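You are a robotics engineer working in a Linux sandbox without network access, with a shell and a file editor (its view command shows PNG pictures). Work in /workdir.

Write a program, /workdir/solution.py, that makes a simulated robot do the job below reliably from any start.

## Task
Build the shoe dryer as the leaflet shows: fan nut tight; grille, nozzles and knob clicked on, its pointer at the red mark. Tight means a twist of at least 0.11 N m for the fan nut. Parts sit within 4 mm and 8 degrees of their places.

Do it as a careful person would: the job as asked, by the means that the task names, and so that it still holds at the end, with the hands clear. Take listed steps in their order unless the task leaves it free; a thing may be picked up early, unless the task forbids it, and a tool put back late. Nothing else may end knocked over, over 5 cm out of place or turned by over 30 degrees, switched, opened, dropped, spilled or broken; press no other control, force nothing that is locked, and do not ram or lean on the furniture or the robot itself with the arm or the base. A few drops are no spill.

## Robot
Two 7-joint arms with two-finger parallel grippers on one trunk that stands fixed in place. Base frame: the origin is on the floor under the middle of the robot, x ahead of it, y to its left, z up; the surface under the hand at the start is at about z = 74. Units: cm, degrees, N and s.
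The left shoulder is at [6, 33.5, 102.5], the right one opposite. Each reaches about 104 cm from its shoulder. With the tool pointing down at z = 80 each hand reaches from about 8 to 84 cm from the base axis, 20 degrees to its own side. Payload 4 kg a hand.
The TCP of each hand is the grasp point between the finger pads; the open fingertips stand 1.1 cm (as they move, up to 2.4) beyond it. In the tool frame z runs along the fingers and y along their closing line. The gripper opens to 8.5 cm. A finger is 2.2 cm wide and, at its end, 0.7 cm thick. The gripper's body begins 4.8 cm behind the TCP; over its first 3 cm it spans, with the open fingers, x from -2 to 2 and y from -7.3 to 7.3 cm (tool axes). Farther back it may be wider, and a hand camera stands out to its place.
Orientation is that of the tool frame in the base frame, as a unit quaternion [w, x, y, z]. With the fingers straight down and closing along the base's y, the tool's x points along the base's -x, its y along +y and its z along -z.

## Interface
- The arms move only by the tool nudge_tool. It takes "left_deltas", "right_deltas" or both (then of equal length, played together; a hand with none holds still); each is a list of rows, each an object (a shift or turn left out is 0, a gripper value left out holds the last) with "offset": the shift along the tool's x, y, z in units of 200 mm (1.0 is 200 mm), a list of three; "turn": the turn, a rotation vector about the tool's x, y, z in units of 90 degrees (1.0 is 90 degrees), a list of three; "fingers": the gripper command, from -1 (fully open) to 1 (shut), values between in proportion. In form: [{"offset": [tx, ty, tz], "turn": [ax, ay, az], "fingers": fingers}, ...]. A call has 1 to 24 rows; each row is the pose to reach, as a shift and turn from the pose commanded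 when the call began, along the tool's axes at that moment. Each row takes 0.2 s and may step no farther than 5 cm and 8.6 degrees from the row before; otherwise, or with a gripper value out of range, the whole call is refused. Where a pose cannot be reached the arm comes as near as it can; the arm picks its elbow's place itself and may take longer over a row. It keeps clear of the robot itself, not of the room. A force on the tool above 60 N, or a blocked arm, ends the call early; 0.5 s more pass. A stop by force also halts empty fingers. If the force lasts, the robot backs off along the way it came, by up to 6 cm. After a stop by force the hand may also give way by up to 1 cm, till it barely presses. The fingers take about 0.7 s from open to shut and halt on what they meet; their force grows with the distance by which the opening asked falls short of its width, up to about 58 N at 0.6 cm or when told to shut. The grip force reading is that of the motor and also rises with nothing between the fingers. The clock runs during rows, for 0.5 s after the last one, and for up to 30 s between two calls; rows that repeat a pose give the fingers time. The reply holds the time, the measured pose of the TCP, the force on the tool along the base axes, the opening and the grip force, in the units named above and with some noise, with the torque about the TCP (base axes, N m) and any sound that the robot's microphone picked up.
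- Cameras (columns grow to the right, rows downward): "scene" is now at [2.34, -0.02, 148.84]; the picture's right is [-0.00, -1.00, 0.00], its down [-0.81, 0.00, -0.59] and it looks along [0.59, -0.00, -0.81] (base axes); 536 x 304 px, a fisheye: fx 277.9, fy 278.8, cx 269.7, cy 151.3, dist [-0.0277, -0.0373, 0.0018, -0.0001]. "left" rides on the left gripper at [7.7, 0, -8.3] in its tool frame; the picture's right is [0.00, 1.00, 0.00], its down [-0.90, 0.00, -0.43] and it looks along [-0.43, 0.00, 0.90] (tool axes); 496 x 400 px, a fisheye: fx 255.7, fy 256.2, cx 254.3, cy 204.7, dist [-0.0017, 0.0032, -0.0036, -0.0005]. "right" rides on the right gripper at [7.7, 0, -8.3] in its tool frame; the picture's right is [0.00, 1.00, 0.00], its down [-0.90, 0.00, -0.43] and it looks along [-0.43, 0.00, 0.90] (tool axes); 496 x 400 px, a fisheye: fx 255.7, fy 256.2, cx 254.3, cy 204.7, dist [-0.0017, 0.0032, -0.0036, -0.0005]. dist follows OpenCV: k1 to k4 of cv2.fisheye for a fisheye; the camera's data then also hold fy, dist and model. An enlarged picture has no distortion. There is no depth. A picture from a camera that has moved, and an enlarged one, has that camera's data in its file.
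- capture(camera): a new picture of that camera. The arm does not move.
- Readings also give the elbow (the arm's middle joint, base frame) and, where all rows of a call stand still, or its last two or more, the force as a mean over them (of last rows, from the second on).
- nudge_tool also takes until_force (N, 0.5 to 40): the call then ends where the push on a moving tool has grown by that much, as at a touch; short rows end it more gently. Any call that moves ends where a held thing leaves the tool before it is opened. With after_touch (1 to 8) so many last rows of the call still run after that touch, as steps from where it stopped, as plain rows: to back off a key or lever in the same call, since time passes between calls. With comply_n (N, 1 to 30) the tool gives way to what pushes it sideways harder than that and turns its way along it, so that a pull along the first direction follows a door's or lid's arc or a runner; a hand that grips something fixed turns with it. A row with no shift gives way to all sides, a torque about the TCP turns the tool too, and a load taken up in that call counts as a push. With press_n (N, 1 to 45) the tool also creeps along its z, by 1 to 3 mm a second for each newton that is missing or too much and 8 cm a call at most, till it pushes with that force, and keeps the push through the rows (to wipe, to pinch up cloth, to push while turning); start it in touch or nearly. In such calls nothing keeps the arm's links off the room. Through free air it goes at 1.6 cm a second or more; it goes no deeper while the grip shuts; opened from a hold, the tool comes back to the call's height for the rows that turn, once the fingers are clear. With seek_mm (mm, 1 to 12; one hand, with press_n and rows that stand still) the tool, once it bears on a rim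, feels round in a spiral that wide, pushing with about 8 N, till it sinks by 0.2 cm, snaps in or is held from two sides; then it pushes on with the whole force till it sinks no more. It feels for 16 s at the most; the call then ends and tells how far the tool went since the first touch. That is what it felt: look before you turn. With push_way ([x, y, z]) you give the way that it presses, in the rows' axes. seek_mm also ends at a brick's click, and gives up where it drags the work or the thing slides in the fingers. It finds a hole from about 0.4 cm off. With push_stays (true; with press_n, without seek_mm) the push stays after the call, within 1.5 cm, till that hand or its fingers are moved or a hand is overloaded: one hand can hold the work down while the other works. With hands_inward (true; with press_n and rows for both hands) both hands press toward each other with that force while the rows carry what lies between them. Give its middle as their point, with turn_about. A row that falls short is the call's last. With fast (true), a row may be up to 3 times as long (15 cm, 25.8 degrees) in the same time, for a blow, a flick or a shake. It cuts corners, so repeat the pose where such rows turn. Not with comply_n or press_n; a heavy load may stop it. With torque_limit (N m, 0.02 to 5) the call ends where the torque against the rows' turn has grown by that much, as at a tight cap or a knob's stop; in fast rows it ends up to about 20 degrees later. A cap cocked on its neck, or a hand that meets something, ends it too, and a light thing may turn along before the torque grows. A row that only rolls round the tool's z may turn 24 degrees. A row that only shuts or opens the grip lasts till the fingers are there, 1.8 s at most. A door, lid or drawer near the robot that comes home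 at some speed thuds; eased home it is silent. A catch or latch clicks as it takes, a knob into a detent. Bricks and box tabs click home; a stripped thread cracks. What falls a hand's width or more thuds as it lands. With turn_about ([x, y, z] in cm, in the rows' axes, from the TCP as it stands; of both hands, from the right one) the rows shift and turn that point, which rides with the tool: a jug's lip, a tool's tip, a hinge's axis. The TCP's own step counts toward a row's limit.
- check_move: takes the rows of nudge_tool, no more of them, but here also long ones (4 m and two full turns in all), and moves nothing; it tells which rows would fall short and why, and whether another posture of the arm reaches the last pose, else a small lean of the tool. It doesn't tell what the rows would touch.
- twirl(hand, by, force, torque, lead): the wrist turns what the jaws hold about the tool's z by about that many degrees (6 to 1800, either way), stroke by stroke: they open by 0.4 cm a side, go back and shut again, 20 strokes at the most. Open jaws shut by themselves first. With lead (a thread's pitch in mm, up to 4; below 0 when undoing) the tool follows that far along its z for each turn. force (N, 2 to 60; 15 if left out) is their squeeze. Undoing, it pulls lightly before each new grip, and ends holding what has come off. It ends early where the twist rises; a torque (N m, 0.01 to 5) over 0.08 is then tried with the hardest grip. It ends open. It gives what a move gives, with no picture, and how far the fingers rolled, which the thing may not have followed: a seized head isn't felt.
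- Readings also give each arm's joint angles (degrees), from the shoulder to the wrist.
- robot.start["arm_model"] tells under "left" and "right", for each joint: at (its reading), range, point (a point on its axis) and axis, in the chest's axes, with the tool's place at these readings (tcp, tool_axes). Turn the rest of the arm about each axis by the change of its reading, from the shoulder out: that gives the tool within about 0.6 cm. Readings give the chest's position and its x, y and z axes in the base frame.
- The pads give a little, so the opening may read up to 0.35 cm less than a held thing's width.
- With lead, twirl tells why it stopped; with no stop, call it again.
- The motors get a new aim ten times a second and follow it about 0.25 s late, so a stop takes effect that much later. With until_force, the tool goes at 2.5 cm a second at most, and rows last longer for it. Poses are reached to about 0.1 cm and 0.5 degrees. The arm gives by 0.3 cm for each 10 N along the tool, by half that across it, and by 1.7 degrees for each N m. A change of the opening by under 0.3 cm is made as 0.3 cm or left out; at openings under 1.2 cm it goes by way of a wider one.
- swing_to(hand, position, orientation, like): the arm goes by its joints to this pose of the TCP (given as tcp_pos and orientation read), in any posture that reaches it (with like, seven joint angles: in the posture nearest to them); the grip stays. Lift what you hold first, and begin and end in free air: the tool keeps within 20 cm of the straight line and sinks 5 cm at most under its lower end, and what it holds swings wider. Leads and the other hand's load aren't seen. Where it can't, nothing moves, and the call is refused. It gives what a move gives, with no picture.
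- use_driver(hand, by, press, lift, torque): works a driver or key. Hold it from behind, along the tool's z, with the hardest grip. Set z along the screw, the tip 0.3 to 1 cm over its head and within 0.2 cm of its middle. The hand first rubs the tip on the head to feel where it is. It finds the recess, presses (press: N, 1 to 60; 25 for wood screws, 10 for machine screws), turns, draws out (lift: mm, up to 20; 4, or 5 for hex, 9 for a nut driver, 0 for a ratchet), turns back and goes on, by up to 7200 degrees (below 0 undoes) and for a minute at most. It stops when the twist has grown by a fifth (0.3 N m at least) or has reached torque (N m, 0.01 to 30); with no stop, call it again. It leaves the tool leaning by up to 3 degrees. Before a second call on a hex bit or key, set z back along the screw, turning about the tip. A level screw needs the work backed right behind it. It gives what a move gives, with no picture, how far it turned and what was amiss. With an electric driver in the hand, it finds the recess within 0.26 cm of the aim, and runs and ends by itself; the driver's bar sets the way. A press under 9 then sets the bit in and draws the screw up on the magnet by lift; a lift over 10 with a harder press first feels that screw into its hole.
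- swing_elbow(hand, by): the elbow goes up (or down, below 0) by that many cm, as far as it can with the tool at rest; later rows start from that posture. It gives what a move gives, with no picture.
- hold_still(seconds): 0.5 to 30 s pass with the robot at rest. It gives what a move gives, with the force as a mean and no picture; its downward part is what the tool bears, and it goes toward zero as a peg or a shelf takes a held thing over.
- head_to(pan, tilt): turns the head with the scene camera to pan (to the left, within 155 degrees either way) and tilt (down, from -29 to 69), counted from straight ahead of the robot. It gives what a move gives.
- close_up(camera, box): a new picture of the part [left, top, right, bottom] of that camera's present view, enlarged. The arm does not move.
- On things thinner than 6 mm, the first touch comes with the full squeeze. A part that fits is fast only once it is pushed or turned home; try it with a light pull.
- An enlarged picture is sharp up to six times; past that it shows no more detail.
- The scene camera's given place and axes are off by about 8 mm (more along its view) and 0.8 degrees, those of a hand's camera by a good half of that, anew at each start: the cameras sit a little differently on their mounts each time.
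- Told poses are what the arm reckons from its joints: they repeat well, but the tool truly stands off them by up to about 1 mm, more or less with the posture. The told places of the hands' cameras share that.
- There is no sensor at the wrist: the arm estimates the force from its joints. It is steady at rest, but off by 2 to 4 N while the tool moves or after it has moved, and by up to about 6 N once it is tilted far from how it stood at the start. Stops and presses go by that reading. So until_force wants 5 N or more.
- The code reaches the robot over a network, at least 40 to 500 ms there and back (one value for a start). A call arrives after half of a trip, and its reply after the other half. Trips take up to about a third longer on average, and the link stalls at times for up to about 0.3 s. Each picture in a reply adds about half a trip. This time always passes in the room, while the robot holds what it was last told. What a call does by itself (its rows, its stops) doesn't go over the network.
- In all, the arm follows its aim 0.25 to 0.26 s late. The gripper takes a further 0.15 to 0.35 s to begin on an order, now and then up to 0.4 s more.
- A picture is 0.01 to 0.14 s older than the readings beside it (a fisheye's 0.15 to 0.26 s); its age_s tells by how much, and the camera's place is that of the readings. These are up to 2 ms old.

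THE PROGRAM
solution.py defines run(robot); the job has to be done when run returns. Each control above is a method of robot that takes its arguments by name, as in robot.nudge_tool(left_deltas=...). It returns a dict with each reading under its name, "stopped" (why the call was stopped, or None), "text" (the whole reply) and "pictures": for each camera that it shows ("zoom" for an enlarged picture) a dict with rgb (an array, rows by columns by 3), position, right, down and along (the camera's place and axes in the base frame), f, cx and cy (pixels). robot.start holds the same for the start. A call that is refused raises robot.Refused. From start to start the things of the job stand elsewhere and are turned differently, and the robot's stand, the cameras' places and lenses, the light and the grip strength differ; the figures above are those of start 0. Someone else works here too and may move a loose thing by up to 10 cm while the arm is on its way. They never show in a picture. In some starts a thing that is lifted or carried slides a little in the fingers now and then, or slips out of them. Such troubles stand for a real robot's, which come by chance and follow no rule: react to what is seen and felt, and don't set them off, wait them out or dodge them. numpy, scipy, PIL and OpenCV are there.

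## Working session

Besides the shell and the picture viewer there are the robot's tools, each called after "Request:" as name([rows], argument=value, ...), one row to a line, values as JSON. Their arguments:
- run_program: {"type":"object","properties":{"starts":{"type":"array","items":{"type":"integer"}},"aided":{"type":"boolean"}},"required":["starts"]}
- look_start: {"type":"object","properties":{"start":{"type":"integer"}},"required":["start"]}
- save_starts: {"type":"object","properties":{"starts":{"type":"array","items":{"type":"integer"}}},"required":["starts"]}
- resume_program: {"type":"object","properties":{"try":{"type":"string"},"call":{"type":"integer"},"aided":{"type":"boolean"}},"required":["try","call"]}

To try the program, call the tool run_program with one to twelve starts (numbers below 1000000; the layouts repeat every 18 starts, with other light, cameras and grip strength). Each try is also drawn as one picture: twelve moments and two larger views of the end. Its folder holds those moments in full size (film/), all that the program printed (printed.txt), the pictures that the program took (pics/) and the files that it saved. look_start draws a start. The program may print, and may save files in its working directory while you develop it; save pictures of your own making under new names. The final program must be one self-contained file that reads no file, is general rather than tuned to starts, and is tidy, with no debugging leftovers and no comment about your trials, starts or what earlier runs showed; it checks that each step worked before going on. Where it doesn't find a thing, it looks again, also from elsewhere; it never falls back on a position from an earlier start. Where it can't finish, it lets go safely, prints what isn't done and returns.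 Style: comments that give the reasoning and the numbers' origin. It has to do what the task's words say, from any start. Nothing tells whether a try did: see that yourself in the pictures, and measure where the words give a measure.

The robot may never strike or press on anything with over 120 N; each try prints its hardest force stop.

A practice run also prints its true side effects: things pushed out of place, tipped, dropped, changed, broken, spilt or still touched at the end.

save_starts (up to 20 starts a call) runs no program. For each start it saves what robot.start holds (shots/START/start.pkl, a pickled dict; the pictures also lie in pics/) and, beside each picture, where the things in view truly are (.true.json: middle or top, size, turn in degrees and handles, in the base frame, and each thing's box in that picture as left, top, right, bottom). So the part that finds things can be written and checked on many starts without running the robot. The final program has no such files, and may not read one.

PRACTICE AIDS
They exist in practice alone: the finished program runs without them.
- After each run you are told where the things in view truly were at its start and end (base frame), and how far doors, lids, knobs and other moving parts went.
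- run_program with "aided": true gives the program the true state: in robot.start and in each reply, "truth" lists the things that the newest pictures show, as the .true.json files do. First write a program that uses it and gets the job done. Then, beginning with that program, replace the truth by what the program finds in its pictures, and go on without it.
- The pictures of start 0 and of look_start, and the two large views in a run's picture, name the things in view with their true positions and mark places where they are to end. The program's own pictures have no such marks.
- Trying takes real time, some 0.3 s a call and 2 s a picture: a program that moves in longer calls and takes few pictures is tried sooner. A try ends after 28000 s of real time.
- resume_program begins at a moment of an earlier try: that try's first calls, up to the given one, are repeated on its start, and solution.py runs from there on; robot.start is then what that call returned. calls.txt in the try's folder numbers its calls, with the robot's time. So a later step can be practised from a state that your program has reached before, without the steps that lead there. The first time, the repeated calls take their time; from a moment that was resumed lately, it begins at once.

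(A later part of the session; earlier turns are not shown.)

View /workdir/runs/025_start1027/film.png

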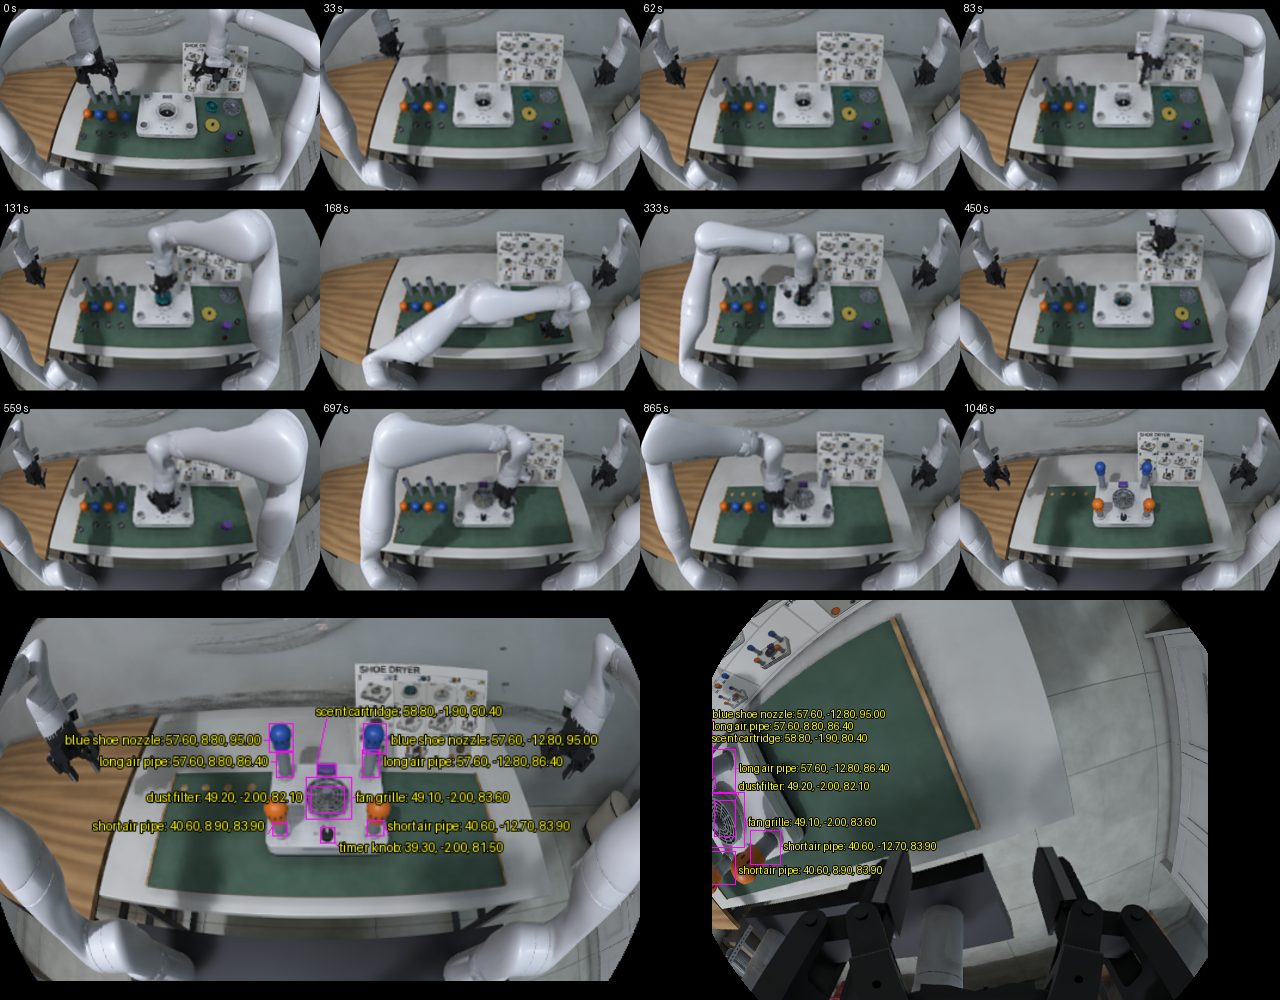

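```bash
cd /workdir; ls dev dev/src; wc -l dev/src/*; cat dev/mk.sh; cat dev/src/00_head.py dev/src/10_geometry.py dev/src/20_things.py
```

```text
dev:
aid_head.py
aid_run.py
base.py
cal.pkl
cal0.py
calls.py
cases.py
corr0_left.npy
corr0_right.npy
drops.py
ed.py
geo.py
hooks.py
lg.sh
lib.py
mk.sh
mont.py
poke.py
probe1.py
prof.py
scatter.py
show.sh
src
src_014
str.pkl
sum.sh
t1.py
t_c1.py
t_c2.py
t_cal.py
t_cal2.py
t_exam.py
t_find.py
t_hard.py
t_hard2.py
t_insp.py
t_plan.py
t_right.py
t_scat.py
t_slips.py
t_spot.py
t_str.py
t_str2.py
t_str3.py
t_str4.py
t_sur.py
tune.py
tune2.py
tune3.py

dev/src:
00_head.py
10_geometry.py
20_things.py
30_vision.py
40_arm.py
50_bench.py
60_job.py
   18 dev/src/00_head.py
  234 dev/src/10_geometry.py
  185 dev/src/20_things.py
  288 dev/src/30_vision.py
  206 dev/src/40_arm.py
  402 dev/src/50_bench.py
  421 dev/src/60_job.py
 1754 total
#!/bin/bash
# mk.sh [extra dev files...]: builds solution.py
cd /workdir; cat dev/src/*.py "$@" > solution.py; python3 -m pyflakes solution.py 2>/dev/null | head; python3 -c "import ast;ast.parse(open('solution.py').read())"; wc -l solution.py
"""Builds the shoe dryer in the leaflet's order.

Lengths are in cm, angles in degrees, forces in N, places in the robot's base frame.

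Every thing is known by its shape.  One model of that shape serves to find it in pictures
(its edges), to tell what it hides, and to keep the hands clear of it (its distance field).
"""
from collections import Counter, defaultdict
from contextlib import suppress
from dataclasses import dataclass, replace
from functools import cache, cached_property
from itertools import product

import cv2
import numpy as np
from scipy.ndimage import distance_transform_edt, gaussian_filter, maximum_filter1d, uniform_filter
from scipy.optimize import least_squares
from scipy.spatial.transform import Rotation, Slerp


# ---------------------------------------------------------------------------- geometry

UP = np.array([0.0, 0.0, 1.0])
DOWN_AXES = np.diag([-1.0, 1.0, -1.0])  # the tool pointing down, closing along y


def length(v):
    return np.linalg.norm(v, axis=-1)


def unit(v):
    return v / (length(v)[..., None] + 1e-12)


def dot(a, b):
    return np.sum(a * b, axis=-1)


def wrap(angle):
    return (angle + 180) % 360 - 180


def heading(v):
    return np.degrees(np.arctan2(v[..., 1], v[..., 0]))


def turn(vector):
    """Rotation matrix, or a stack of them, from rotation vectors in degrees."""
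    return Rotation.from_rotvec(vector, degrees=True).as_matrix()


def turn_vector(R):
    return Rotation.from_matrix(R).as_rotvec(degrees=True)


def turn_between(a, b):
    """The least rotation that takes direction a to direction b."""
    axis = np.cross(a, b)
    return turn(unit(axis) * np.degrees(np.arctan2(length(axis), dot(a, b))))


def spin(angle):
    """Rotation about z."""
    return turn(np.multiply.outer(angle, UP))


def lean(angle):
    """Rotation about y."""
    return turn(np.multiply.outer(angle, [0.0, 1.0, 0.0]))


class Pose:
    """A place p with axes R (columns); both may be stacks of the same length."""

    def __init__(self, p=(0, 0, 0), R=np.eye(3)):
        p, R = np.asarray(p, float), np.asarray(R, float)
        stack = np.broadcast_shapes(p.shape[:-1], R.shape[:-2])
        self.p, self.R = np.broadcast_to(p, stack + (3,)), np.broadcast_to(R, stack + (3, 3))

    def __matmul__(self, other):
        return Pose(self.p + (self.R @ other.p[..., None])[..., 0], self.R @ other.R)

    def __getitem__(self, index):
        return Pose(self.p[index], self.R[index])

    def __len__(self):
        return len(self.p)

    @staticmethod
    def join(stacks):
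        return Pose(np.concatenate([s.p for s in stacks]), np.concatenate([s.R for s in stacks]))

    @property
    def axis(self):
        return self.R[..., 2]

    @property
    def tilt(self):
        return np.degrees(np.arccos(np.clip(self.axis[..., 2], -1, 1)))

    def inverse(self):
        back = np.swapaxes(self.R, -1, -2)
        return Pose(-(back @ self.p[..., None])[..., 0], back)

    def outward(self, points):
        """Own coordinates (n by 3) to outer ones."""
        return points @ np.swapaxes(self.R, -1, -2) + self.p[..., None, :]

    def inward(self, points):
        return (points - self.p) @ self.R

    def raised(self, by):
        return Pose(self.p + np.multiply.outer(by, UP), self.R)

    def backed(self, by):
        return self @ Pose(-np.multiply.outer(by, UP))

    def at_height(self, z):
        return self.raised(z - self.p[..., 2])


class Round:
    """A solid of revolution about z, from its outline (r, z) taken anticlockwise."""

    CELL, BORDER = 0.025, 3.0

    def __init__(self, outline, at=(0, 0), painted=(), faint=()):
        self.corners = np.array(outline, float)
        self.at = np.array([*at, 0.0])
        self.painted = painted  # circles (r, z) where only the colour changes
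        self.faint = faint  # the like, but they show only from close by
        rim = spin(np.arange(0, 360, 15))[:, 0]
        rings = np.concatenate([np.linspace(a, b, int(length(b - a) / 2) + 1, endpoint=False)
                                for a, b in zip(self.corners, np.roll(self.corners, -1, 0))])
        self.hull = self.at + np.concatenate([r * rim + z * UP for r, z in rings])
        self.low = np.array([0, self.corners[:, 1].min() - self.BORDER])
        columns, rows = ((self.corners.max(0) + self.BORDER - self.low) / self.CELL).astype(int)
        inside = np.zeros((rows, columns), np.uint8)
        cv2.fillPoly(inside, [np.rint((self.corners - self.low) / self.CELL).astype(np.int32)], 1)
        self.field = self.CELL * (cv2.distanceTransform(1 - inside, cv2.DIST_L2, 5)
                                  - cv2.distanceTransform(inside, cv2.DIST_L2, 5))

    def distance(self, points):
        q = points - self.at
        column = np.hypot(q[..., 0], q[..., 1]) / self.CELL
        row = (q[..., 2] - self.low[1]) / self.CELL
        i = np.clip(row + 0.5, 0, self.field.shape[0] - 1).astype(int)
        j = np.minimum(column + 0.5, self.field.shape[1] - 1).astype(int)
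        beyond = np.hypot(row - i, column - j)
        return np.hypot(self.field[i, j], self.CELL * beyond * (beyond > 1)) * np.sign(self.field[i, j])

    def edges(self, eye, spacing):
        """Points on sharp rims and on the contour seen from eye, with their tangents."""
        eye = eye - self.at
        reach, side = np.hypot(*eye[:2]) + 1e-6, np.arctan2(eye[1], eye[0])
        run = np.roll(self.corners, -1, 0) - self.corners
        normals = unit(run[:, ::-1] * [1, -1])
        points, tangents = [np.empty((0, 3))], [np.empty((0, 3))]

        def ring(r, z, keep):
            count = max(12, int(2 * np.pi * r / spacing))
            a = np.arange(count) * 2 * np.pi / count
            a = side + a[keep(np.cos(a))]
            points.append(np.c_[r * np.cos(a), r * np.sin(a), np.full(len(a), z)])
            tangents.append(np.c_[-np.sin(a), np.cos(a), np.zeros(len(a))])

        for r, z in (*self.painted, *(self.faint if spacing < 0.14 else ())):
            ring(r, z, np.isfinite)
        for k, (r, z) in enumerate(self.corners):
            before, after = normals[k - 1], normals[k]
            if r > 0 and before[0] * after[1] > before[1] * after[0]:  # hollow corners hardly show
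                def seen(cos):
                    faces = [n[0] * (reach * cos - r) + n[1] * (eye[2] - z) > 0 for n in (before, after)]
                    sharp = before @ after < 0.8
                    return faces[0] | faces[1] if sharp else faces[0] ^ faces[1]
                ring(r, z, seen)
            if abs(after[0]) > 0.05 and r + run[k, 0] / 2 > 0:
                # A wall's contour lies where its normal is square to the line of sight.
                cos = (r - after[1] * (eye[2] - z) / after[0]) / reach
                if abs(cos) < 1 and after[0] > 0:
                    shown = length(run[k]) * reach / length(eye)
                    count = int(shown / spacing + 0.7)
                    along = self.corners[k] + run[k] * ((np.arange(count) + 0.5) / max(count, 1))[:, None]
                    for a in side + np.arccos(cos) * np.array([-1, 1]):
                        frame = np.array([[np.cos(a), np.sin(a), 0], UP])
                        points.append(along @ frame)
                        tangents.append(np.tile(unit(run[k]) @ frame, (count, 1)))
        return np.concatenate(points) + self.at, np.concatenate(tangents)


class Block:
    """A box with rounded edges, or with rounded upright edges only."""

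    def __init__(self, middle, size, rounding=0.0, corner=0.0):
        self.middle, self.half = np.array(middle, float), np.array(size) / 2
        self.rounding, self.corner = rounding, corner
        self.hull = self.middle + self.half * (np.array(list(np.ndindex(3, 3, 3))) - 1)

    def distance(self, points):
        q = np.abs(points - self.middle) - self.half + self.rounding
        flat = q[..., :2] + self.corner
        q = np.stack([length(np.maximum(flat, 0)) + np.minimum(flat.max(-1), 0) - self.corner, q[..., 2]], -1)
        return length(np.maximum(q, 0)) + np.minimum(q.max(-1), 0) - self.rounding

    def edges(self, eye, spacing):
        points, tangents = [], []
        for k in range(2 if self.corner else 3):
            along, first, second = np.roll(np.eye(3), -k, 0)
            half = self.half[k] - self.rounding - self.corner
            count = max(2, int(2 * half / spacing))
            line = np.outer(np.linspace(-half, half, count), along)
            for out in (first + second, first - second, second - first, -first - second):
                core = self.middle + out * (self.half - self.rounding)
                normal = unit(np.cross(along, eye - core))
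                normal = normal * np.sign(normal @ out)
                on_contour = np.all(normal * out > -1e-6)
                if on_contour or not self.rounding:
                    points.append(core + line + normal * self.rounding)
                    tangents.append(np.tile(along, (count, 1)))
        return np.concatenate(points), np.concatenate(tangents)


class Shape:
    """Solids less holes, with lines painted on them."""

    def __init__(self, solids, holes=(), lines=()):
        self.solids, self.holes, self.lines = solids, holes, np.array(lines, float)
        self.hull = np.concatenate([s.hull for s in solids])
        self.middle = (self.hull.min(0) + self.hull.max(0)) / 2
        self.size, self.top = 2 * length(self.hull - self.middle).max(), self.hull[:, 2].max()
        self.turned_over = Pose(self.middle, lean(180)) @ Pose(-self.middle)

    def distance(self, points):
        d = np.min([s.distance(points) for s in self.solids], axis=0)
        for hole in self.holes:
            d = np.maximum(d, -hole.distance(points))
        return d

    def hides(self, points, eye):
        """Which points lie behind the shape's own material."""
        steps = np.cumsum(np.linspace(0.08, 0.4, 48))
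        rays = points[:, None] + unit(eye - points)[:, None] * steps[:, None]
        return self.distance(rays).min(1) < -0.05

    def edges(self, eye, spacing):
        found = [s.edges(eye, spacing) for s in self.solids]
        for a, b in self.lines:
            count = max(2, int(length(b - a) / spacing))
            found.append((a + np.outer((np.arange(count) + 0.5) / count, b - a), np.tile(unit(b - a), (count, 1))))
        points, tangents = (np.concatenate(x) for x in zip(*found))
        seen = ~self.hides(points, eye) & (points[:, 2] > -0.01)  # what is sunk into the plate shows no edge
        return points[seen], tangents[seen]


# ---------------------------------------------------------------------------- the kit
# All sizes were measured in calibrated close-ups.  A part's origin is the middle of its foot.

def oblong(x, y, z, half_x, half_y):
    corners = [(x + a * half_x, y + b * half_y, z) for a, b in ((1, 1), (-1, 1), (-1, -1), (1, -1))]
    return list(zip(corners, corners[1:] + corners[:1]))


@dataclass(frozen=True)
class Grip:
    """A way to hold a part; the yaws are those of the tool about the part's axis."""
    height: float  # of the pads on the part
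    beyond: float  # how far the fingertips go past that
    width: float
    yaws: tuple = tuple(range(0, 360, 15))
    tilts: tuple = (0, 10, 19, 28)  # a tilted tool reaches farther
    roll: float = 0  # about the tool's own axis
    aside: float = 0  # how far the pads' middle is off the part's

    def slanted(self, *tilts):
        return replace(self, tilts=tilts + tuple(-tilt for tilt in tilts))

    @property
    def opening(self):
        return min(self.width + 1.4, 8.5)

    def tools(self, tilt):
        """Poses of the tool in the part's frame, tilted about the closing line."""
        R = spin(np.array(self.yaws)) @ lean(tilt) @ spin(self.roll) @ DOWN_AXES
        # Tilted, one corner of each pad dips; under 30 degrees the grip moves up to make room for it.
        height = self.height + 0.015 * abs(tilt) * (abs(tilt) < 30)
        beyond = self.beyond + max(0.5 - abs(abs(tilt) - 90) / 90, 0)  # square to the part, no corner reaches past its middle
        return Pose(height * UP + R @ (self.aside, 0, beyond - tip_reach(self.width)), R)


@dataclass(frozen=True, eq=False)
class Mark:
    """Paint that tells apart those turns of a part that leave its outline the same."""
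    turns: Pose
    bright: np.ndarray
    dark: np.ndarray


@dataclass(frozen=True, eq=False)
class Kind:
    name: str
    shape: Shape
    tint: tuple  # log(red / green) and log(blue / green), less those of the white plate
    grips: tuple  # from above
    waists: tuple = ()  # from the side, to right a part that has fallen over
    mark: Mark = None
    straddle: float = 0  # the opening at which the fingertips press on its top


def pipe_kind(name, h):
    outline = [(0, 0), (1.6, 0), (1.6, h - 1.9), (2, h - 1.9), (2, h - 1.5), (1.6, h - 1.5), (1.6, h), (0, h)]
    return Kind(name, Shape([Round(outline, painted=[(1.33, 0), (1.33, h)])]), (0, 0), (Grip(h - 0.6, 0.6, 3.2),),
                tuple(Grip(z, 0.7, 3.2) for z in (h - 4.5, h / 2 + 1)), straddle=1.8)


def nozzle_kind(name, tint):
    outline = [(0, 0), (2.07, 0), (2.07, 1.7), (2.3, 2.3), (2.55, 3), (2.56, 4), (2.3, 4.9), (1.8, 5.55), (1.05, 6.04), (0, 6.2)]
    return Kind(name, Shape([Round(outline, painted=[(1.65, 0)])]), tint, (Grip(3.5, 1.3, 5.1),), (Grip(3.5, 0.9, 5.1),))


def patch(xs, ys, zs):
    return np.array(list(product(xs, ys, zs)), float)


FAN = Kind("fan wheel", Shape([Round([(0.46, 0), (3.78, 0), (3.78, 2.17), (3.38, 2.17), (3.38, 0.3), (1.1, 0.3),
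                                      (1.1, 2.8), (0.46, 2.8)])]),
           (-0.77, 0.05), (Grip(2.25, 0.5, 2.2),), (Grip(1.4, 0.3, 7.55),), straddle=1.3)
# The nut takes the thread only from its countersunk face.
NUT = Kind("fan nut", Shape([Round([(0, 0), (1.12, 0), (1.12, 1.3), (0, 1.3)], painted=[(0.55, 0), (0.46, 1.3)])]),
           (0.15, -0.7), (Grip(0.8, 0.5, 2.3, tilts=(0,)),), (Grip(0.9, 0.1, 2.3),))
FILTER = Kind("filter", Shape([Round([(0, 0), (4.3, 0), (4.3, 0.67), (0.75, 0.67), (0.75, 2.05), (0, 2.05)],
                                     painted=[(3.98, 0.67)])]),
              (0.11, -0.66), (Grip(1.55, 0.5, 1.6),))
GRILLE = Kind("grille", Shape([Round([(5.02, 0), (5.42, 0), (5.42, 2), (1.1, 2), (1.1, 3.62), (0, 3.62), (0, 1.7), (5.02, 1.7)],
                                     painted=[(r, 2) for r in (5.03, 4.54, 4.23, 3.7, 3.4, 2.85, 2.53)])]),
              (0, 0), (Grip(2.95, 0.6, 2.2),))
# The knob's white pointer lies along its x.
KNOB = Kind("knob", Shape([Round([(0, 0), (1.5, 0), (1.5, 1.83), (1.35, 2.03), (0, 2.03)], painted=[(0.33, 0)])],
                          lines=oblong(0.7, 0, 2.04, 0.7, 0.2)),
            (0, 0), (Grip(1.2, 0.6, 3.0),), (Grip(1.45, 0.55, 3.0),),
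            Mark(Pose(R=spin(np.arange(0, 360, 3))), patch((0.3, 0.6, 0.9, 1.2), (-0.08, 0.08), [2.04]),
                 patch((0.3, 0.6, 0.9, 1.1), (-0.45, 0.45), [2.04])))
# The cartridge is square; its lettering runs along the top of both broad faces.
CARTRIDGE = Kind("cartridge", Shape([Block((0, 0, 2.5), (2.2, 5, 5), rounding=0.3)]),
                 (0.24, 0.54), (Grip(4.2, 0.8, 5, (0, 180)), Grip(4.2, 0.8, 2.2, (90, 270))),
                 (Grip(2.8, 0.3, 5, (0, 180)), Grip(2.8, 0.3, 2.2, (90, 270))),
                 Mark(Pose(2.5 * UP, turn(np.outer((0, 90, 180, 270), (1, 0, 0)))) @ Pose(-2.5 * UP),
                      *(patch((-1.11, 1.11), np.linspace(-1, 1, 9), zs) for zs in ((3.8, 4.1), (0.9, 1.2)))))
STRAINER = Kind("strainer", Shape([Round([(0, 0), (1.44, 0), (1.58, 0.15), (1.58, 1.5), (1.35, 1.5), (1.35, 0.2), (0, 0.2)],
                                         painted=[(1.35, 0)], faint=[(1.35, 0.2)])]),
                (0, 0), (Grip(1.05, 0.5, 3.2),), (Grip(1.35, 0.55, 3.2),))
PIPES = LONG_PIPE, SHORT_PIPE = pipe_kind("long pipe", 14), pipe_kind("short pipe", 9)
BLUE_NOZZLE, ORANGE_NOZZLE = nozzle_kind("blue nozzle", (-0.43, 0.56)), nozzle_kind("orange nozzle", (0.57, -0.7))

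# The dryer's origin is the middle of the fan well, level with the plate's edge; x runs from dial to slot.
SOCKETS = [(8.5, -10.8), (8.5, 10.8), (-8.5, -10.8), (-8.5, 10.8)]
SOCKET_WALL = [(1.66, -1), (2.24, -1), (2.24, 1.45), (1.85, 1.45), (1.66, 1.32)]
SOCKET = Shape([Round(SOCKET_WALL)])
DRYER = Shape(
    [Block((0, 0, -2.8), (24.95, 28.95, 5.6), corner=3),
     Round([(4.08, -1), (5.6, -1), (5.6, 0.9), (4.94, 1.25), (4.94, 2.24), (4.6, 2.24), (4.38, 2.08), (4.38, 0.55), (4.08, 0.55)])]
    + [Round(SOCKET_WALL, at=s) for s in SOCKETS],
    holes=[Round([(0, -3.9), (4.08, -3.9), (4.08, 6), (0, 6)]), Block((9.7, 0, 0), (2.6, 5.3, 4.9))]
    + [Round([(0, -2.65), (1.66, -2.65), (1.66, 3), (0, 3)], at=s) for s in SOCKETS],
    lines=oblong(9.7, 0, 0, 1.3, 2.6))
LEAFLET = Shape([Block((0, 0, 15), (0.1, 42.2, 30.1))])
BUMP = Shape([Block((0, 0, 0), (1, 1, 1), rounding=0.5)])  # whatever a fingertip has met
ZONE = Shape([Block((0, 0, 0), (20, 20, 1))])  # within which most parts come to rest that fall over its middle
BOARD, TABLE = -5.5, -6.4  # heights from the plate
LOW, HIGH = BOARD + 5, BOARD + 14  # heights to travel over: that of most parts, and that of the long pipes
BOARD_TINT = (-0.21, -0.12)


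@dataclass(frozen=True, eq=False)
class Step:
    """One part and its place; heights are those of the part's foot, from the plate."""
    kind: Kind
    at: tuple
    seat: float
    rim: float  # where the part first meets what takes it
    push: float = 14  # through the grip, in which parts slide from 35 N on
    clicks: bool = False

    @property
    def pose(self):
        return Pose((*self.at, self.seat))

    @property
    def depth(self):
        return self.rim - self.seat

    @property
    def fall(self):
        """The fingers can't follow a strainer into its socket: it is let go under the rim."""
        return self.depth - 0.45 if self.kind is STRAINER else 0


# The leaflet's order.  The red mark lies along x from the knob.  A pipe stands on its strainer;
# the long ones, with the blue nozzles, go on the slot's side.
STEPS = [Step(FAN, (0, 0), -3.6, 0.2), Step(NUT, (0, 0), -0.75, 0.2, push=0), Step(FILTER, (0, 0), 0.65, 2.35),
         Step(GRILLE, (0, 0), 1.38, 2.35, push=28, clicks=True), Step(KNOB, (-9.8, 0), 0.1, 1.15, push=28, clicks=True),
         Step(CARTRIDGE, (9.7, 0), -2.55, 0.1, push=28),
         *(Step(STRAINER, s, -2.55, 1.6, push=0) for s in SOCKETS),
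         *(Step(LONG_PIPE if s[0] > 0 else SHORT_PIPE, s, -1, 1.6) for s in SOCKETS),
         *(Step(BLUE_NOZZLE, s, 11.5, 13, push=28, clicks=True) for s in SOCKETS[:2]),
         *(Step(ORANGE_NOZZLE, s, 6.5, 8, push=28, clicks=True) for s in SOCKETS[2:])]


@dataclass(eq=False)
class Thing:
    """A shape where it stands in the room."""
    shape: Shape
    pose: Pose
    kind: Kind = None

    @property
    def middle(self):
        return self.pose.outward(self.shape.middle[None])[0]

    @property
    def hull(self):
        return self.pose.outward(self.shape.hull)

    def distance(self, points):
        """Exact nearby, too small farther off."""
        d = length(points - self.middle) - self.shape.size / 2
        d[d < 8] = self.shape.distance(self.pose.inward(points[d < 8]))
        return d

    def overlaps(self, other):
        points = np.concatenate([self.hull, (self.hull + self.middle) / 2])
        concentric = length(self.middle - other.middle) < min(self.shape.size, other.shape.size, 6) / 3  # as thin walls may be
        return concentric or other.distance(points).min() < -0.45

    def may_hide(self, points, eye):
        rays, spans = unit(eye - points), self.middle - points
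        misses = length(spans - rays * np.maximum(dot(spans, rays), 0)[:, None])
        return np.any(misses < self.shape.size / 2)
```

```bash
cd /workdir; cat dev/src/30_vision.py
```

```text
# ---------------------------------------------------------------------------- vision

def camera_pose(picture):
    axes = np.c_[picture["right"], picture["down"], picture["along"]]
    return Pose(picture["position"], Rotation.from_matrix(axes).as_matrix())


def sample(image, pixels):
    pixels = pixels.astype(np.float32)
    return cv2.remap(image, pixels[..., 0], pixels[..., 1], cv2.INTER_LINEAR)


class View:
    """An enlarged (undistorted) picture, the camera's place and the hand's balls in front of it."""

    def __init__(self, picture, mount, white, balls):
        self.told, self.balls = camera_pose(picture), balls
        self.pose = self.told @ mount
        self.f, self.centre = picture["f"], np.array([picture["cx"], picture["cy"]])
        self.size = np.array(picture["rgb"].shape[1::-1])
        # Logarithms make contrast independent of the light; the 14 keeps the grain of dark areas down.
        red, green, blue = np.log(picture["rgb"].astype(np.float32) + 14).transpose(2, 0, 1)
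        self.tint = cv2.GaussianBlur(np.dstack([red - green, blue - green]), (0, 0), 1.2) - np.float32(white)
        self.light = cv2.GaussianBlur((red + green + blue) / 3, (0, 0), 0.8)
        planes = np.dstack([self.light, 1.2 * self.tint])
        self.slopes = [cv2.Sobel(planes, cv2.CV_32F, *d, scale=1 / 8) for d in ((1, 0), (0, 1))]
        self.blur = self.wide = None  # the edge map last asked for

    def project(self, points, pose=None):
        q = (pose or self.pose).inward(points)
        return self.centre + self.f * q[..., :2] / np.maximum(q[..., 2:], 0.1)

    def normals(self, points, tangents):
        along = unit(self.project(points + 0.01 * tangents) - self.project(points))
        return along[..., ::-1] * [1, -1]

    def pixel_size(self, point):
        return max(self.pose.inward(point)[2], 1) / self.f

    def contains(self, pixels):
        return np.all((pixels > 2) & (pixels < self.size - 3), -1)

    def shows(self, points):
        """Which points are in the picture and not behind the hand."""
        rays, balls = points - self.pose.p, self.balls[:, :3] - self.pose.p
        nearest = unit(rays) @ balls.T
        along = np.clip(nearest, 0, length(rays)[:, None])
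        gaps = dot(balls, balls) - 2 * along * nearest + along ** 2
        return self.contains(self.project(points)) & np.all(gaps > self.balls[:, 3] ** 2, -1)

    @cached_property
    def thin_edges(self):
        """One-pixel edges as cosine and sine of twice their direction, and where the view is free."""
        gx, gy = self.slopes
        doubled = (dot(gx, gx) - dot(gy, gy)) + 2j * dot(gx, gy)
        strength, angle = np.sqrt(np.abs(doubled)), np.angle(doubled)
        pixels = np.dstack(np.meshgrid(*map(np.arange, self.size)))
        across = np.dstack([np.cos(angle / 2), np.sin(angle / 2)])
        crest = (strength > sample(strength, pixels + across)) & (strength >= sample(strength, pixels - across))
        coarse = (pixels[4::8, 4::8] - self.centre) / self.f
        far = self.pose.outward(30 * np.dstack([coarse, np.ones(coarse.shape[:2])]).reshape(-1, 3))
        free = cv2.resize(np.float32(self.shows(far)).reshape(coarse.shape[:2]), tuple(self.size))
        edge = crest * clearness(strength) * free
        return np.dstack([edge * np.cos(angle), edge * np.sin(angle), free]).astype(np.float32)

    def edge_map(self, blur):
        """The thin edges, widened so that a clear one still reads 1."""
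        blur = max(1.0, round(blur * 2) / 2)
        if blur != self.blur:
            self.blur, self.wide = blur, cv2.GaussianBlur(self.thin_edges, (0, 0), blur)
            self.wide[..., :2] /= np.maximum(length(self.wide[..., :2]), 0.4 / blur)[..., None]
        return self.wide

    def crests(self, pixels, normals, reach):
        """For each offset along each normal: where the nearest edge lies, and how clear it is."""
        offsets = np.arange(-reach, reach + 1)
        lines = pixels[:, None] + normals[:, None] * offsets[:, None]
        gx, gy = (sample(s, lines) for s in self.slopes)
        nx, ny = normals.T[..., None, None]
        across, along = length(gx * nx + gy * ny), length(gx * ny - gy * nx)
        before, after = np.roll(across, 1, 1), np.roll(across, -1, 1)
        clear = clearness(across - along) * (across > before) * (across >= after) * (np.abs(offsets) < reach)
        exact = offsets + 0.5 * (after - before) / np.maximum(2 * across - before - after, 1e-6) * (clear > 0)
        index = np.arange(len(offsets))
        below = np.maximum.accumulate(np.where(clear > 0.2, index, -999), 1)
        above = np.minimum.accumulate(np.where(clear > 0.2, index, 999)[:, ::-1], 1)[:, ::-1]
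        nearest = np.clip(np.where(index - below <= above - index, below, above), 0, 2 * reach)
        return np.take_along_axis(exact, nearest, 1), np.take_along_axis(clear, nearest, 1)


def clearness(slope):
    """0 for grain (under 1 % a pixel), toward 1 for an edge."""
    slope = np.maximum(slope, 0) ** 2
    return slope / (slope + 0.02 ** 2)


def visible_edges(shape, pose, view, others):
    spacing = max(4 * view.pixel_size(pose.p + pose.R @ shape.middle), shape.size / 120)
    points, tangents = shape.edges(pose.inward(view.pose.p), spacing)
    world = pose.outward(points)
    seen = view.shows(world)
    for other in others:
        if other.may_hide(world, view.pose.p):
            seen &= ~other.shape.hides(other.pose.inward(world), other.pose.inward(view.pose.p))
    return points[seen], view.normals(world[seen], tangents[seen] @ pose.R.T), len(points)


@dataclass
class Fit:
    pose: Pose
    score: float = 0.0  # the share of the visible edges that was found
    shown: float = 0.0  # the share of the edges that was in view
    count: int = 0  # of edge points in view
    matches: tuple = ()  # for each view: model points, normals, where along those the edges lay

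    @property
    def support(self):
        """Edges found beyond chance, which gives about 0.3: this ranks rival readings of one thing."""
        return (self.score - 0.3) * self.count


def shifts(x, y=None, z=0.0, tilt=0.0, yaw=0.0):
    """Ways in which a guessed pose may be off: rows of a shift and a turn."""
    sizes = np.array([x, x if y is None else y, z, tilt, tilt, yaw])
    return np.diag(sizes)[sizes > 0]


def fit(shape, pose, views, freedom, others=(), pivot=None):
    """Moves the shape, within its freedom, until its edges lie on those of the pictures."""
    pivot = shape.middle if pivot is None else pivot
    start, about = pose, pose.outward(pivot[None])[0]

    def moved(x):
        motion = x @ freedom
        R = turn(motion[3:])
        return Pose(about + motion[:3] + R @ (start.p - about), R @ start.R)

    x, random = np.zeros(len(freedom)), np.random.default_rng(0)
    for spread, tries in ((1.0, 600), (0.25, 60), (0.0, 1)):
        pose, seen, total = moved(x), [], 0
        for view in views:
            points, normals, count = visible_edges(shape, pose, view, others)
            total += count
            if len(points):
                pixels = view.project(pose.outward(points))
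                slopes = np.array([dot(view.project(moved(x + step).outward(points)) - pixels, normals) / 0.02
                                   for step in 0.02 * np.eye(len(x))]).T
                seen.append((view, points, normals, pixels, slopes))
        if sum(len(s[1]) for s in seen) < 12:
            return Fit(pose)
        slopes = np.concatenate([s[4] for s in seen])
        reach = int(np.clip(1.2 * spread * length(slopes).max(), 0, 60)) + 5
        places, clear = (np.concatenate(t) for t in zip(*(s[0].crests(s[3], s[2], reach) for s in seen)))
        # The models hold to about 0.3 mm, the edges to about a pixel.
        blur = np.concatenate([np.full(len(s[1]), np.hypot(0.9, 0.03 / s[0].pixel_size(about))) for s in seen])
        rows = np.arange(len(slopes))

        def compare(steps, width):
            offsets = steps @ slopes.T
            k = np.clip(np.rint(offsets) + reach, 0, 2 * reach).astype(int)
            misses = places[rows, k] - offsets
            return misses, clear[rows, k] * np.exp(-0.5 * (misses / (width * blur)) ** 2)

        def merit(steps, width):
            return compare(steps, width)[1].mean(1) - 0.01 * dot(x + steps, x + steps)

        steps = spread * random.uniform(-1, 1, (tries, len(x))) * np.linspace(0, 1, tries)[:, None] ** 0.5
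        steps = steps[np.argsort(-merit(steps, 2))[:16]]
        for width in (3, 2, 2, 1.5, 1, 1, 1)[0 if spread else 3:]:
            misses, weights = compare(steps, width)
            weighted = (weights / blur ** 2)[:, None] * slopes.T / 8  # neighbouring points err alike
            steps = steps + np.linalg.solve(weighted @ slopes + np.eye(len(x)),
                                            weighted @ misses[..., None] - (x + steps)[..., None])[..., 0]
        step = steps[np.argmax(merit(steps, 1))]
        x = x + step
    misses, weights = (a[0] for a in compare(step[None], 1))
    cuts = np.cumsum([len(s[1]) for s in seen])[:-1]
    matches = [(view, points[good], normals[good], (dot(pixels, normals) + offsets)[good])
               for (view, points, normals, pixels, _), offsets, good
               in zip(seen, np.split(slopes @ step + misses, cuts), np.split(weights > 0.2, cuts))]
    return Fit(moved(x), weights.mean(), len(slopes) / total, len(slopes), matches)


def read_mark(kind, pose, views):
    """Turns a part's pose so that its mark lies where the pictures have it; also gives the contrast."""
    poses = pose @ kind.mark.turns
    contrast, weight = np.zeros(len(poses)), 1e-6
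    for view in views:
        seen = ~kind.shape.hides(kind.mark.bright, pose.inward(view.pose.p))
        if seen.any() and view.shows(pose.outward(kind.mark.bright[seen])).mean() > 0.7:
            bright, dark = (sample(view.light, view.project(poses.outward(points[seen]))).mean(1)
                            for points in (kind.mark.bright, kind.mark.dark))
            contrast += (bright - dark) / view.pixel_size(pose.p)
            weight += 1 / view.pixel_size(pose.p)
    return poses[np.argmax(contrast)], contrast.max() / weight


def calibrate(views, dryer):
    """Finds how the hand camera sits on its mount, and the dryer's place, from views of the dryer."""

    def unpack(x):
        return Pose(x[:3], turn(x[3:6])), Pose(dryer.p + x[6:9], spin(x[9]) @ dryer.R)

    def misses(x):
        mount, place = unpack(x)
        pixels = [dot(view.project(place.outward(points), view.told @ mount), normals) - found
                  for f in fits for view, points, normals, found in f.matches]
        return np.concatenate(pixels + [5 * x[:6]])

    # Each view is fitted by itself; from the joint solution the fits are then repeated more tightly.
    places = np.concatenate([grid(dryer.p + z * UP, 3.5, 0.5) for z in np.arange(-2.8, 3, 0.7)])
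    poses = [search(DRYER, [view], places, spin(np.arange(-4, 5, 2)) @ dryer.R, 0.5)[0].pose for view in views]
    x = np.zeros(10)
    for size in (0.5, 0.3, 0.1):
        every = [fit(DRYER, pose, [view], shifts(size, z=size, tilt=2 * size, yaw=2 * size)) for pose, view in zip(poses, views)]
        fits = [f for f in every if f.shown > 0.2 and f.score > 0.45]
        x = least_squares(misses, x, loss="cauchy").x
        mount, place = unpack(x)
        poses = [place] * len(views)
        for view in views:
            view.pose = view.told @ mount
    return mount, place, len(fits)


def grid(middle, half, step):
    x, y = (np.arange(-h, h + step / 2, step) for h in np.broadcast_to(half, 2))
    return middle + np.dstack(np.broadcast_arrays(x[:, None], y, 0)).reshape(-1, 3)


@cache
def template(shape, direction):
    """Some of the edges that the shape shows toward a direction (whole numbers, own axes)."""
    points, tangents = shape.edges(shape.middle + 40 * unit(np.array(direction, float)), shape.size / 30)
    chosen = np.linspace(0, len(points) - 1, int(40 + 2.5 * shape.size)).astype(int)
    return points[chosen], tangents[chosen]


def likeness(view, tint, pixels):
    """How well the picture has a part's tint at these pixels, 0 to 1."""
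    if tint is None:
        return np.ones(pixels.shape[:-1])
    seen, tint = sample(view.tint, pixels), np.array(tint)
    if not tint.any():
        return np.exp(-0.5 * (length(seen) / 0.16) ** 2)
    # Shade and gloss change the depth of a tint, hardly its direction.
    depth = seen @ tint / (tint @ tint)
    return np.clip((depth - 0.25) / 0.25, 0, 1) * np.exp(-(1 - unit(seen) @ unit(tint)) / 0.03)


def search(shape, views, places, turns, step, tint=None, count=1, resting=False):
    """Tries the shape at every place in every turn; returns the best, a little apart."""
    best, best_turn = np.zeros(len(places)), np.zeros(len(places), int)
    lifts = [-(shape.hull @ R[2]).min() * UP * resting - (R @ shape.middle) * [1, 1, 0] for R in turns]
    for k, (R, lift) in enumerate(zip(turns, lifts)):
        total, cover = np.zeros(len(places)), np.full(len(places), 0.5)
        for view in views:
            middles = places + lift + R @ shape.middle
            spots = view.pose.inward(middles).astype(np.float32)
            inside = np.flatnonzero(view.contains(view.project(middles)))
            if not len(inside):
                continue
            edges = view.edge_map(0.55 * step * view.f / np.median(spots[inside, 2]))
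            directions = np.rint(3.5 * unit(view.pose.p - middles[inside]) @ R).astype(int)
            groups = directions @ [1, 16, 256]
            for group in np.unique(groups):
                members = inside[groups == group][:32000]
                points, tangents = template(shape, tuple(directions[np.argmax(groups == group)]))
                arms = (points - shape.middle) @ R.T
                nx, ny = view.normals(middles[members].mean(0) + arms, tangents @ R.T).T

                def pixels(offsets):
                    q = spots[members, None] + (offsets @ view.pose.R).astype(np.float32)
                    return np.float32(view.centre) + np.float32(view.f) * q[..., :2] / q[..., 2:]

                found = sample(edges, pixels(arms))
                colour = likeness(view, tint, pixels(0.75 * arms[::4])).mean(1)
                total[members] += colour * (found[..., 0] @ (nx * nx - ny * ny) + found[..., 1] @ (2 * nx * ny)) / len(nx)
                cover[members] += found[..., 2].mean(1)
        best_turn[total / cover > best] = k
        best = np.maximum(best, total / cover)
    found = []
    for _ in range(count):
        k = np.argmax(best)
        found.append(Fit(Pose(places[k] + lifts[best_turn[k]], turns[best_turn[k]]), best[k]))
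        best[length((places - places[k])[:, :2]) < 1.5] = -1
    return found
```

```bash
cd /workdir; cat dev/src/40_arm.py
```

```text
# ---------------------------------------------------------------------------- arm

class Trouble(Exception):
    """A step did not work; the work goes on from a fresh look."""


def heard_click(reply):
    return "snap" in reply["text"] or "click" in reply["text"]


def tip_reach(opening):
    """How far the fingertips stand beyond the TCP: they swing on 5.7 cm links, 1.1 to 2.4 cm."""
    return np.sqrt(5.7 ** 2 - (opening / 2 - 0.5) ** 2) - 3.27


def hand_balls(opening):
    """Balls (x, y, z, radius in the tool frame) that fill the hand; the camera's come last."""
    tip, pad = tip_reach(opening), opening / 2
    finger = [(x, pad + r, tip - back, r) for back, r in ((0.4, 0.42), (1.2, 0.45), (2.2, 0.6), (3.2, 0.65))
              for x in (r - 1.1, 1.1 - r)]
    finger += [(0, pad + 1.2, tip - 4.4, 1.3), (0, pad + 2.1, tip - 5.2, 1.1),
               (0, pad / 2 + 3.3, -5.2, 1.5), (0, 5.4, -7.5, 1.9), (0, pad / 2 + 1, -5.8, 2)]
    body = [(0, 0, -8.6, 3.8), (0, 0, -12, 3.9)] + [(0, 0, z, 4.8) for z in (-17, -22, -27, -32)]
    cameras = [(5.3, y, -16.5, 3) for y in (-2.3, 2.3)] + [(5, 0, -11, 2), (8.3, 0, -9.8, 2.9)]
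    return np.array(finger + [(x, -y, z, r) for x, y, z, r in finger] + body + cameras)


class Arm:
    """One arm: its readings, a model of what it can reach, its moves and its camera."""

    # Link lengths from the arm model: upper arm, forearm, wrist centre to TCP.
    UPPER, FORE, HAND = 42.1, 31.4, 30.95

    def __init__(self, robot, side, readings):
        self.robot, self.side, self.readings = robot, side, readings
        self.sign = 1 if side == "left" else -1
        self.shoulder = np.array([6, 33.5 * self.sign, 102.5])
        self.park = Pose((41, 52 * self.sign, 105), spin(200 * self.sign) @ DOWN_AXES)  # out of the other's way
        self.load = None  # the held part, in the tool frame
        self.lens = readings["pictures"][side]
        self.camera = self.pose.inverse() @ camera_pose(self.lens)  # in the tool frame, as told
        self.mount, self.white = Pose(), (0, 0)  # the camera's error of place and of colour

    def call(self, control, **arguments):
        try:
            reply = getattr(self.robot, control)(**arguments)
        except self.robot.Refused as refusal:
            raise Trouble(f"{control} was refused: {refusal}") from refusal
        self.readings.update(reply)
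        return reply

    def read(self, name):
        return self.readings[f"{self.side}_{name}"]

    @property
    def pose(self):
        w, x, y, z = self.read("orientation")
        return Pose(self.read("tcp_pos"), Rotation.from_quat([x, y, z, w]).as_matrix())

    @property
    def width(self):
        return self.read("grip_width")

    @property
    def twisted(self):
        """Near the shoulder the upper arm may wind itself up, away from the posture of the reach model."""
        return abs(self.read("joint angles")[2]) > 60

    @property
    def held(self):
        """The held part where it is in the room."""
        return replace(self.load, pose=self.pose @ self.load.pose)

    def posture(self, pose):
        """Shoulder-to-wrist distance and the seven joint angles, with the elbow at its highest."""
        span = pose.p - self.HAND * pose.axis - self.shoulder
        reach, out = length(span), unit(span)
        level = unit(np.cross(UP, out))
        along = np.clip((self.UPPER ** 2 - self.FORE ** 2 + reach ** 2) / (2 * reach), 0, self.UPPER)
        elbow = out * along[..., None] + np.cross(out, level) * np.sqrt(self.UPPER ** 2 - along ** 2)[..., None]
        fore = unit(span - elbow)
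        hinge = np.cross(fore, pose.axis)
        hinge = unit(hinge + level * 2 * np.maximum(0.45 - length(hinge), 0)[..., None])  # a straight wrist need not twist

        def angle(a, b, about):
            return np.degrees(np.arctan2(dot(np.cross(a, b), about), dot(a, b)))

        joints = [-self.sign * heading(span), angle(UP, elbow, level), 0 * reach, angle(elbow, fore, level),
                  self.sign * angle(level, hinge, fore), angle(fore, pose.axis, hinge),
                  wrap(180 + self.sign * angle(hinge, pose.R[..., 1], pose.axis))]
        return reach, np.stack(joints, -1)

    def slack(self, pose):
        """Room left to the arm's limits, roughly in cm; below 0 the pose is not to be used."""
        reach, joints = self.posture(pose)
        twist, bend, roll = np.abs(np.moveaxis(joints[..., 4:], -1, 0))
        wrist = pose.p - self.HAND * pose.axis
        trunk = np.hypot(wrist[..., 0], np.maximum(self.sign * wrist[..., 1], 0))  # with the other shoulder
        # Stretched, the arm spans 73.5; folded, 24.3.  Joint 6 ends at 117, joint 7 at 175.
        return np.min([71.5 - reach, reach - 27, trunk - 22, (112 - bend) / 3, 1 + bend / 8,
                       (140 - twist) / 3, (160 - roll) / 3], axis=0)

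    def way(self, start, goal):
        """Close-set poses from start to goal, turning the way round that keeps joint 7 in range.

        Seen from above the wrist goes straight, so the way stays in reach if its ends are.
        """
        yaws = heading(start.R[:, 1]), heading(goal.R[:, 1])
        first, last = spin(-yaws[0]) @ start.R, spin(-yaws[1]) @ goal.R
        t = np.linspace(0, 1, 41)

        def poses(sweep):
            R = spin(yaws[0] + t * sweep) @ turn(np.outer(t, turn_vector(last @ first.T))) @ first
            swing = R[..., 2] - start.axis - np.outer(t, goal.axis - start.axis)
            return Pose(start.p + np.outer(t, goal.p - start.p) + self.HAND * swing * [1, 1, 0], R)

        def last_roll(sweep):
            return abs(np.unwrap(self.posture(poses(sweep))[1][:, 6], period=360)[-1])

        sweep = wrap(yaws[1] - yaws[0])
        return poses(min((sweep, sweep - 360, sweep + 360), key=last_roll))

    def nudge(self, rows, **options):
        reply = self.call("nudge_tool", **{f"{self.side}_deltas": rows}, **options)
        if self.load and "left the tool" in reply["text"]:
            self.load = None
            raise Trouble("a part slipped out of the fingers")
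        return reply

    def follow(self, way, step, rest=2, **options):
        """Plays a way that begins at the tool in even rows; rest rows let the arm catch up."""
        turns = Rotation.from_matrix(way.R.copy())
        angles = np.degrees((turns[1:] * turns[:-1].inv()).magnitude())
        # A row may turn by 8.6 degrees.
        marks = np.r_[0, np.cumsum(np.maximum(length(np.diff(way.p, axis=0)) / step, angles / 8) + 1e-6)]
        times = np.r_[np.linspace(0, marks[-1], int(marks[-1]) + 2), [marks[-1]] * rest]
        way = Pose(np.transpose([np.interp(times, marks, p) for p in way.p.T]), Slerp(marks, turns)(times).as_matrix())
        for k in range(0, len(way) - 1, 21):  # 21 rows stay under a half turn
            rows = way[k].inverse() @ way[k + 1:k + 22]
            reply = self.nudge([{"offset": list(p / 20), "turn": list(v / 90)}
                                for p, v in zip(rows.p, turn_vector(rows.R))], **options)
            if reply["stopped"]:
                break
        return reply

    def move(self, goal, step=2.0, **options):
        return self.follow(Pose.join([self.pose[None], goal[None]]), step, **options)

    def feel(self, goal, force=9):
        """Creeps toward the goal until it touches something; the force reading is off by up to 4 N."""
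        return self.move(goal, step=0.4, rest=1, until_force=force)

    def lean_on(self, force, floor):
        """Pushes down, 3 mm (about 4 N) at a time, until a click, the force or the floor; then eases off."""
        up, commanded = self.pose.R[2] / 20, self.pose.p[2]
        while True:
            reply = self.nudge([{"offset": list(-0.3 * up)}] * 2)
            commanded -= 0.3
            if reply["stopped"]:
                return heard_click(reply)
            # Stretched out, the arm gives up to 0.9 cm for each 10 N, so 4.5 cm are enough for any push.
            if heard_click(reply) or self.read("contact_force")[2] > force or self.pose.p[2] < floor or commanded < floor - 4.5:
                self.nudge([{"offset": list((self.pose.p[2] - commanded + 0.1) * up)}] * 2)
                return heard_click(reply)

    def screw(self, by, torque, calls=1):
        """Runs the held nut down its 1.25 mm thread, and tells whether the twist rose to the torque."""
        tight = any("rose" in self.call("twirl", hand=self.side, by=by, force=30, torque=torque, lead=1.25)["text"]
                    for _ in range(calls))
        roll = self.read("joint angles")[6]
        if abs(roll) > 120:  # the strokes can leave the wrist at the end of its range; the fingers are open
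            self.follow(self.pose @ Pose(R=spin(np.linspace(0, -self.sign * roll, 5))), 1)
        return tight

    def swing(self, goal):
        """Goes by the joints into the posture that the reach model assumes."""
        x, y, z, w = Rotation.from_matrix(goal.R).as_quat()
        return self.call("swing_to", hand=self.side, position=list(goal.p), orientation=[w, x, y, z],
                         like=list(self.posture(goal)[1]))

    def grip(self, opening):
        return self.call("nudge_tool", **{f"{self.side}_deltas": [{"fingers": 1 - opening / 4.25}] * 2})

    def vantage(self, target, distance, roll=0, tip=0, toward=0):
        """A tool pose whose camera sees the target past the fingers; far out, the tool leans to reach."""
        R = (spin(heading(target - self.shoulder)) @ lean(-np.arange(0, 45, 3)) @ spin(toward) @ lean(-tip)
             @ spin(self.sign * (180 - roll) - toward) @ DOWN_AXES)
        poses = Pose(target - R @ (self.camera.p + distance * np.array([-0.14, 0, 0.99])), R)
        return poses[np.argmin(np.maximum(self.posture(poses)[0], 70))]

    def view(self, points=None):
        """An enlarged picture round these points, or of all that the fingers leave free."""
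        middle, half = np.array([254, 160]), 155
        if points is not None:
            q = (self.pose @ self.camera).inward(points)
            # The lens is within 1 % of an ideal fisheye.
            pixels = self.lens["f"] * unit(q[:, :2]) * np.arctan2(length(q[:, :2]), q[:, 2])[:, None]
            half = np.clip(np.ptp(pixels, axis=0).max() / 2 + 15, 45, half)
            middle = (pixels.min(0) + pixels.max(0)) / 2 + [self.lens["cx"], self.lens["cy"]]
        middle = np.clip(middle, half, np.array(self.lens["rgb"].shape[1::-1]) - half)
        box = [int(edge) for edge in (*(middle - half), *(middle + half))]
        picture = self.call("close_up", camera=self.side, box=box)["pictures"]["zoom"]
        balls = hand_balls(self.width)[:-4]
        return View(picture, self.mount, self.white, np.c_[self.pose.outward(balls[:, :3]), balls[:, 3]])
```

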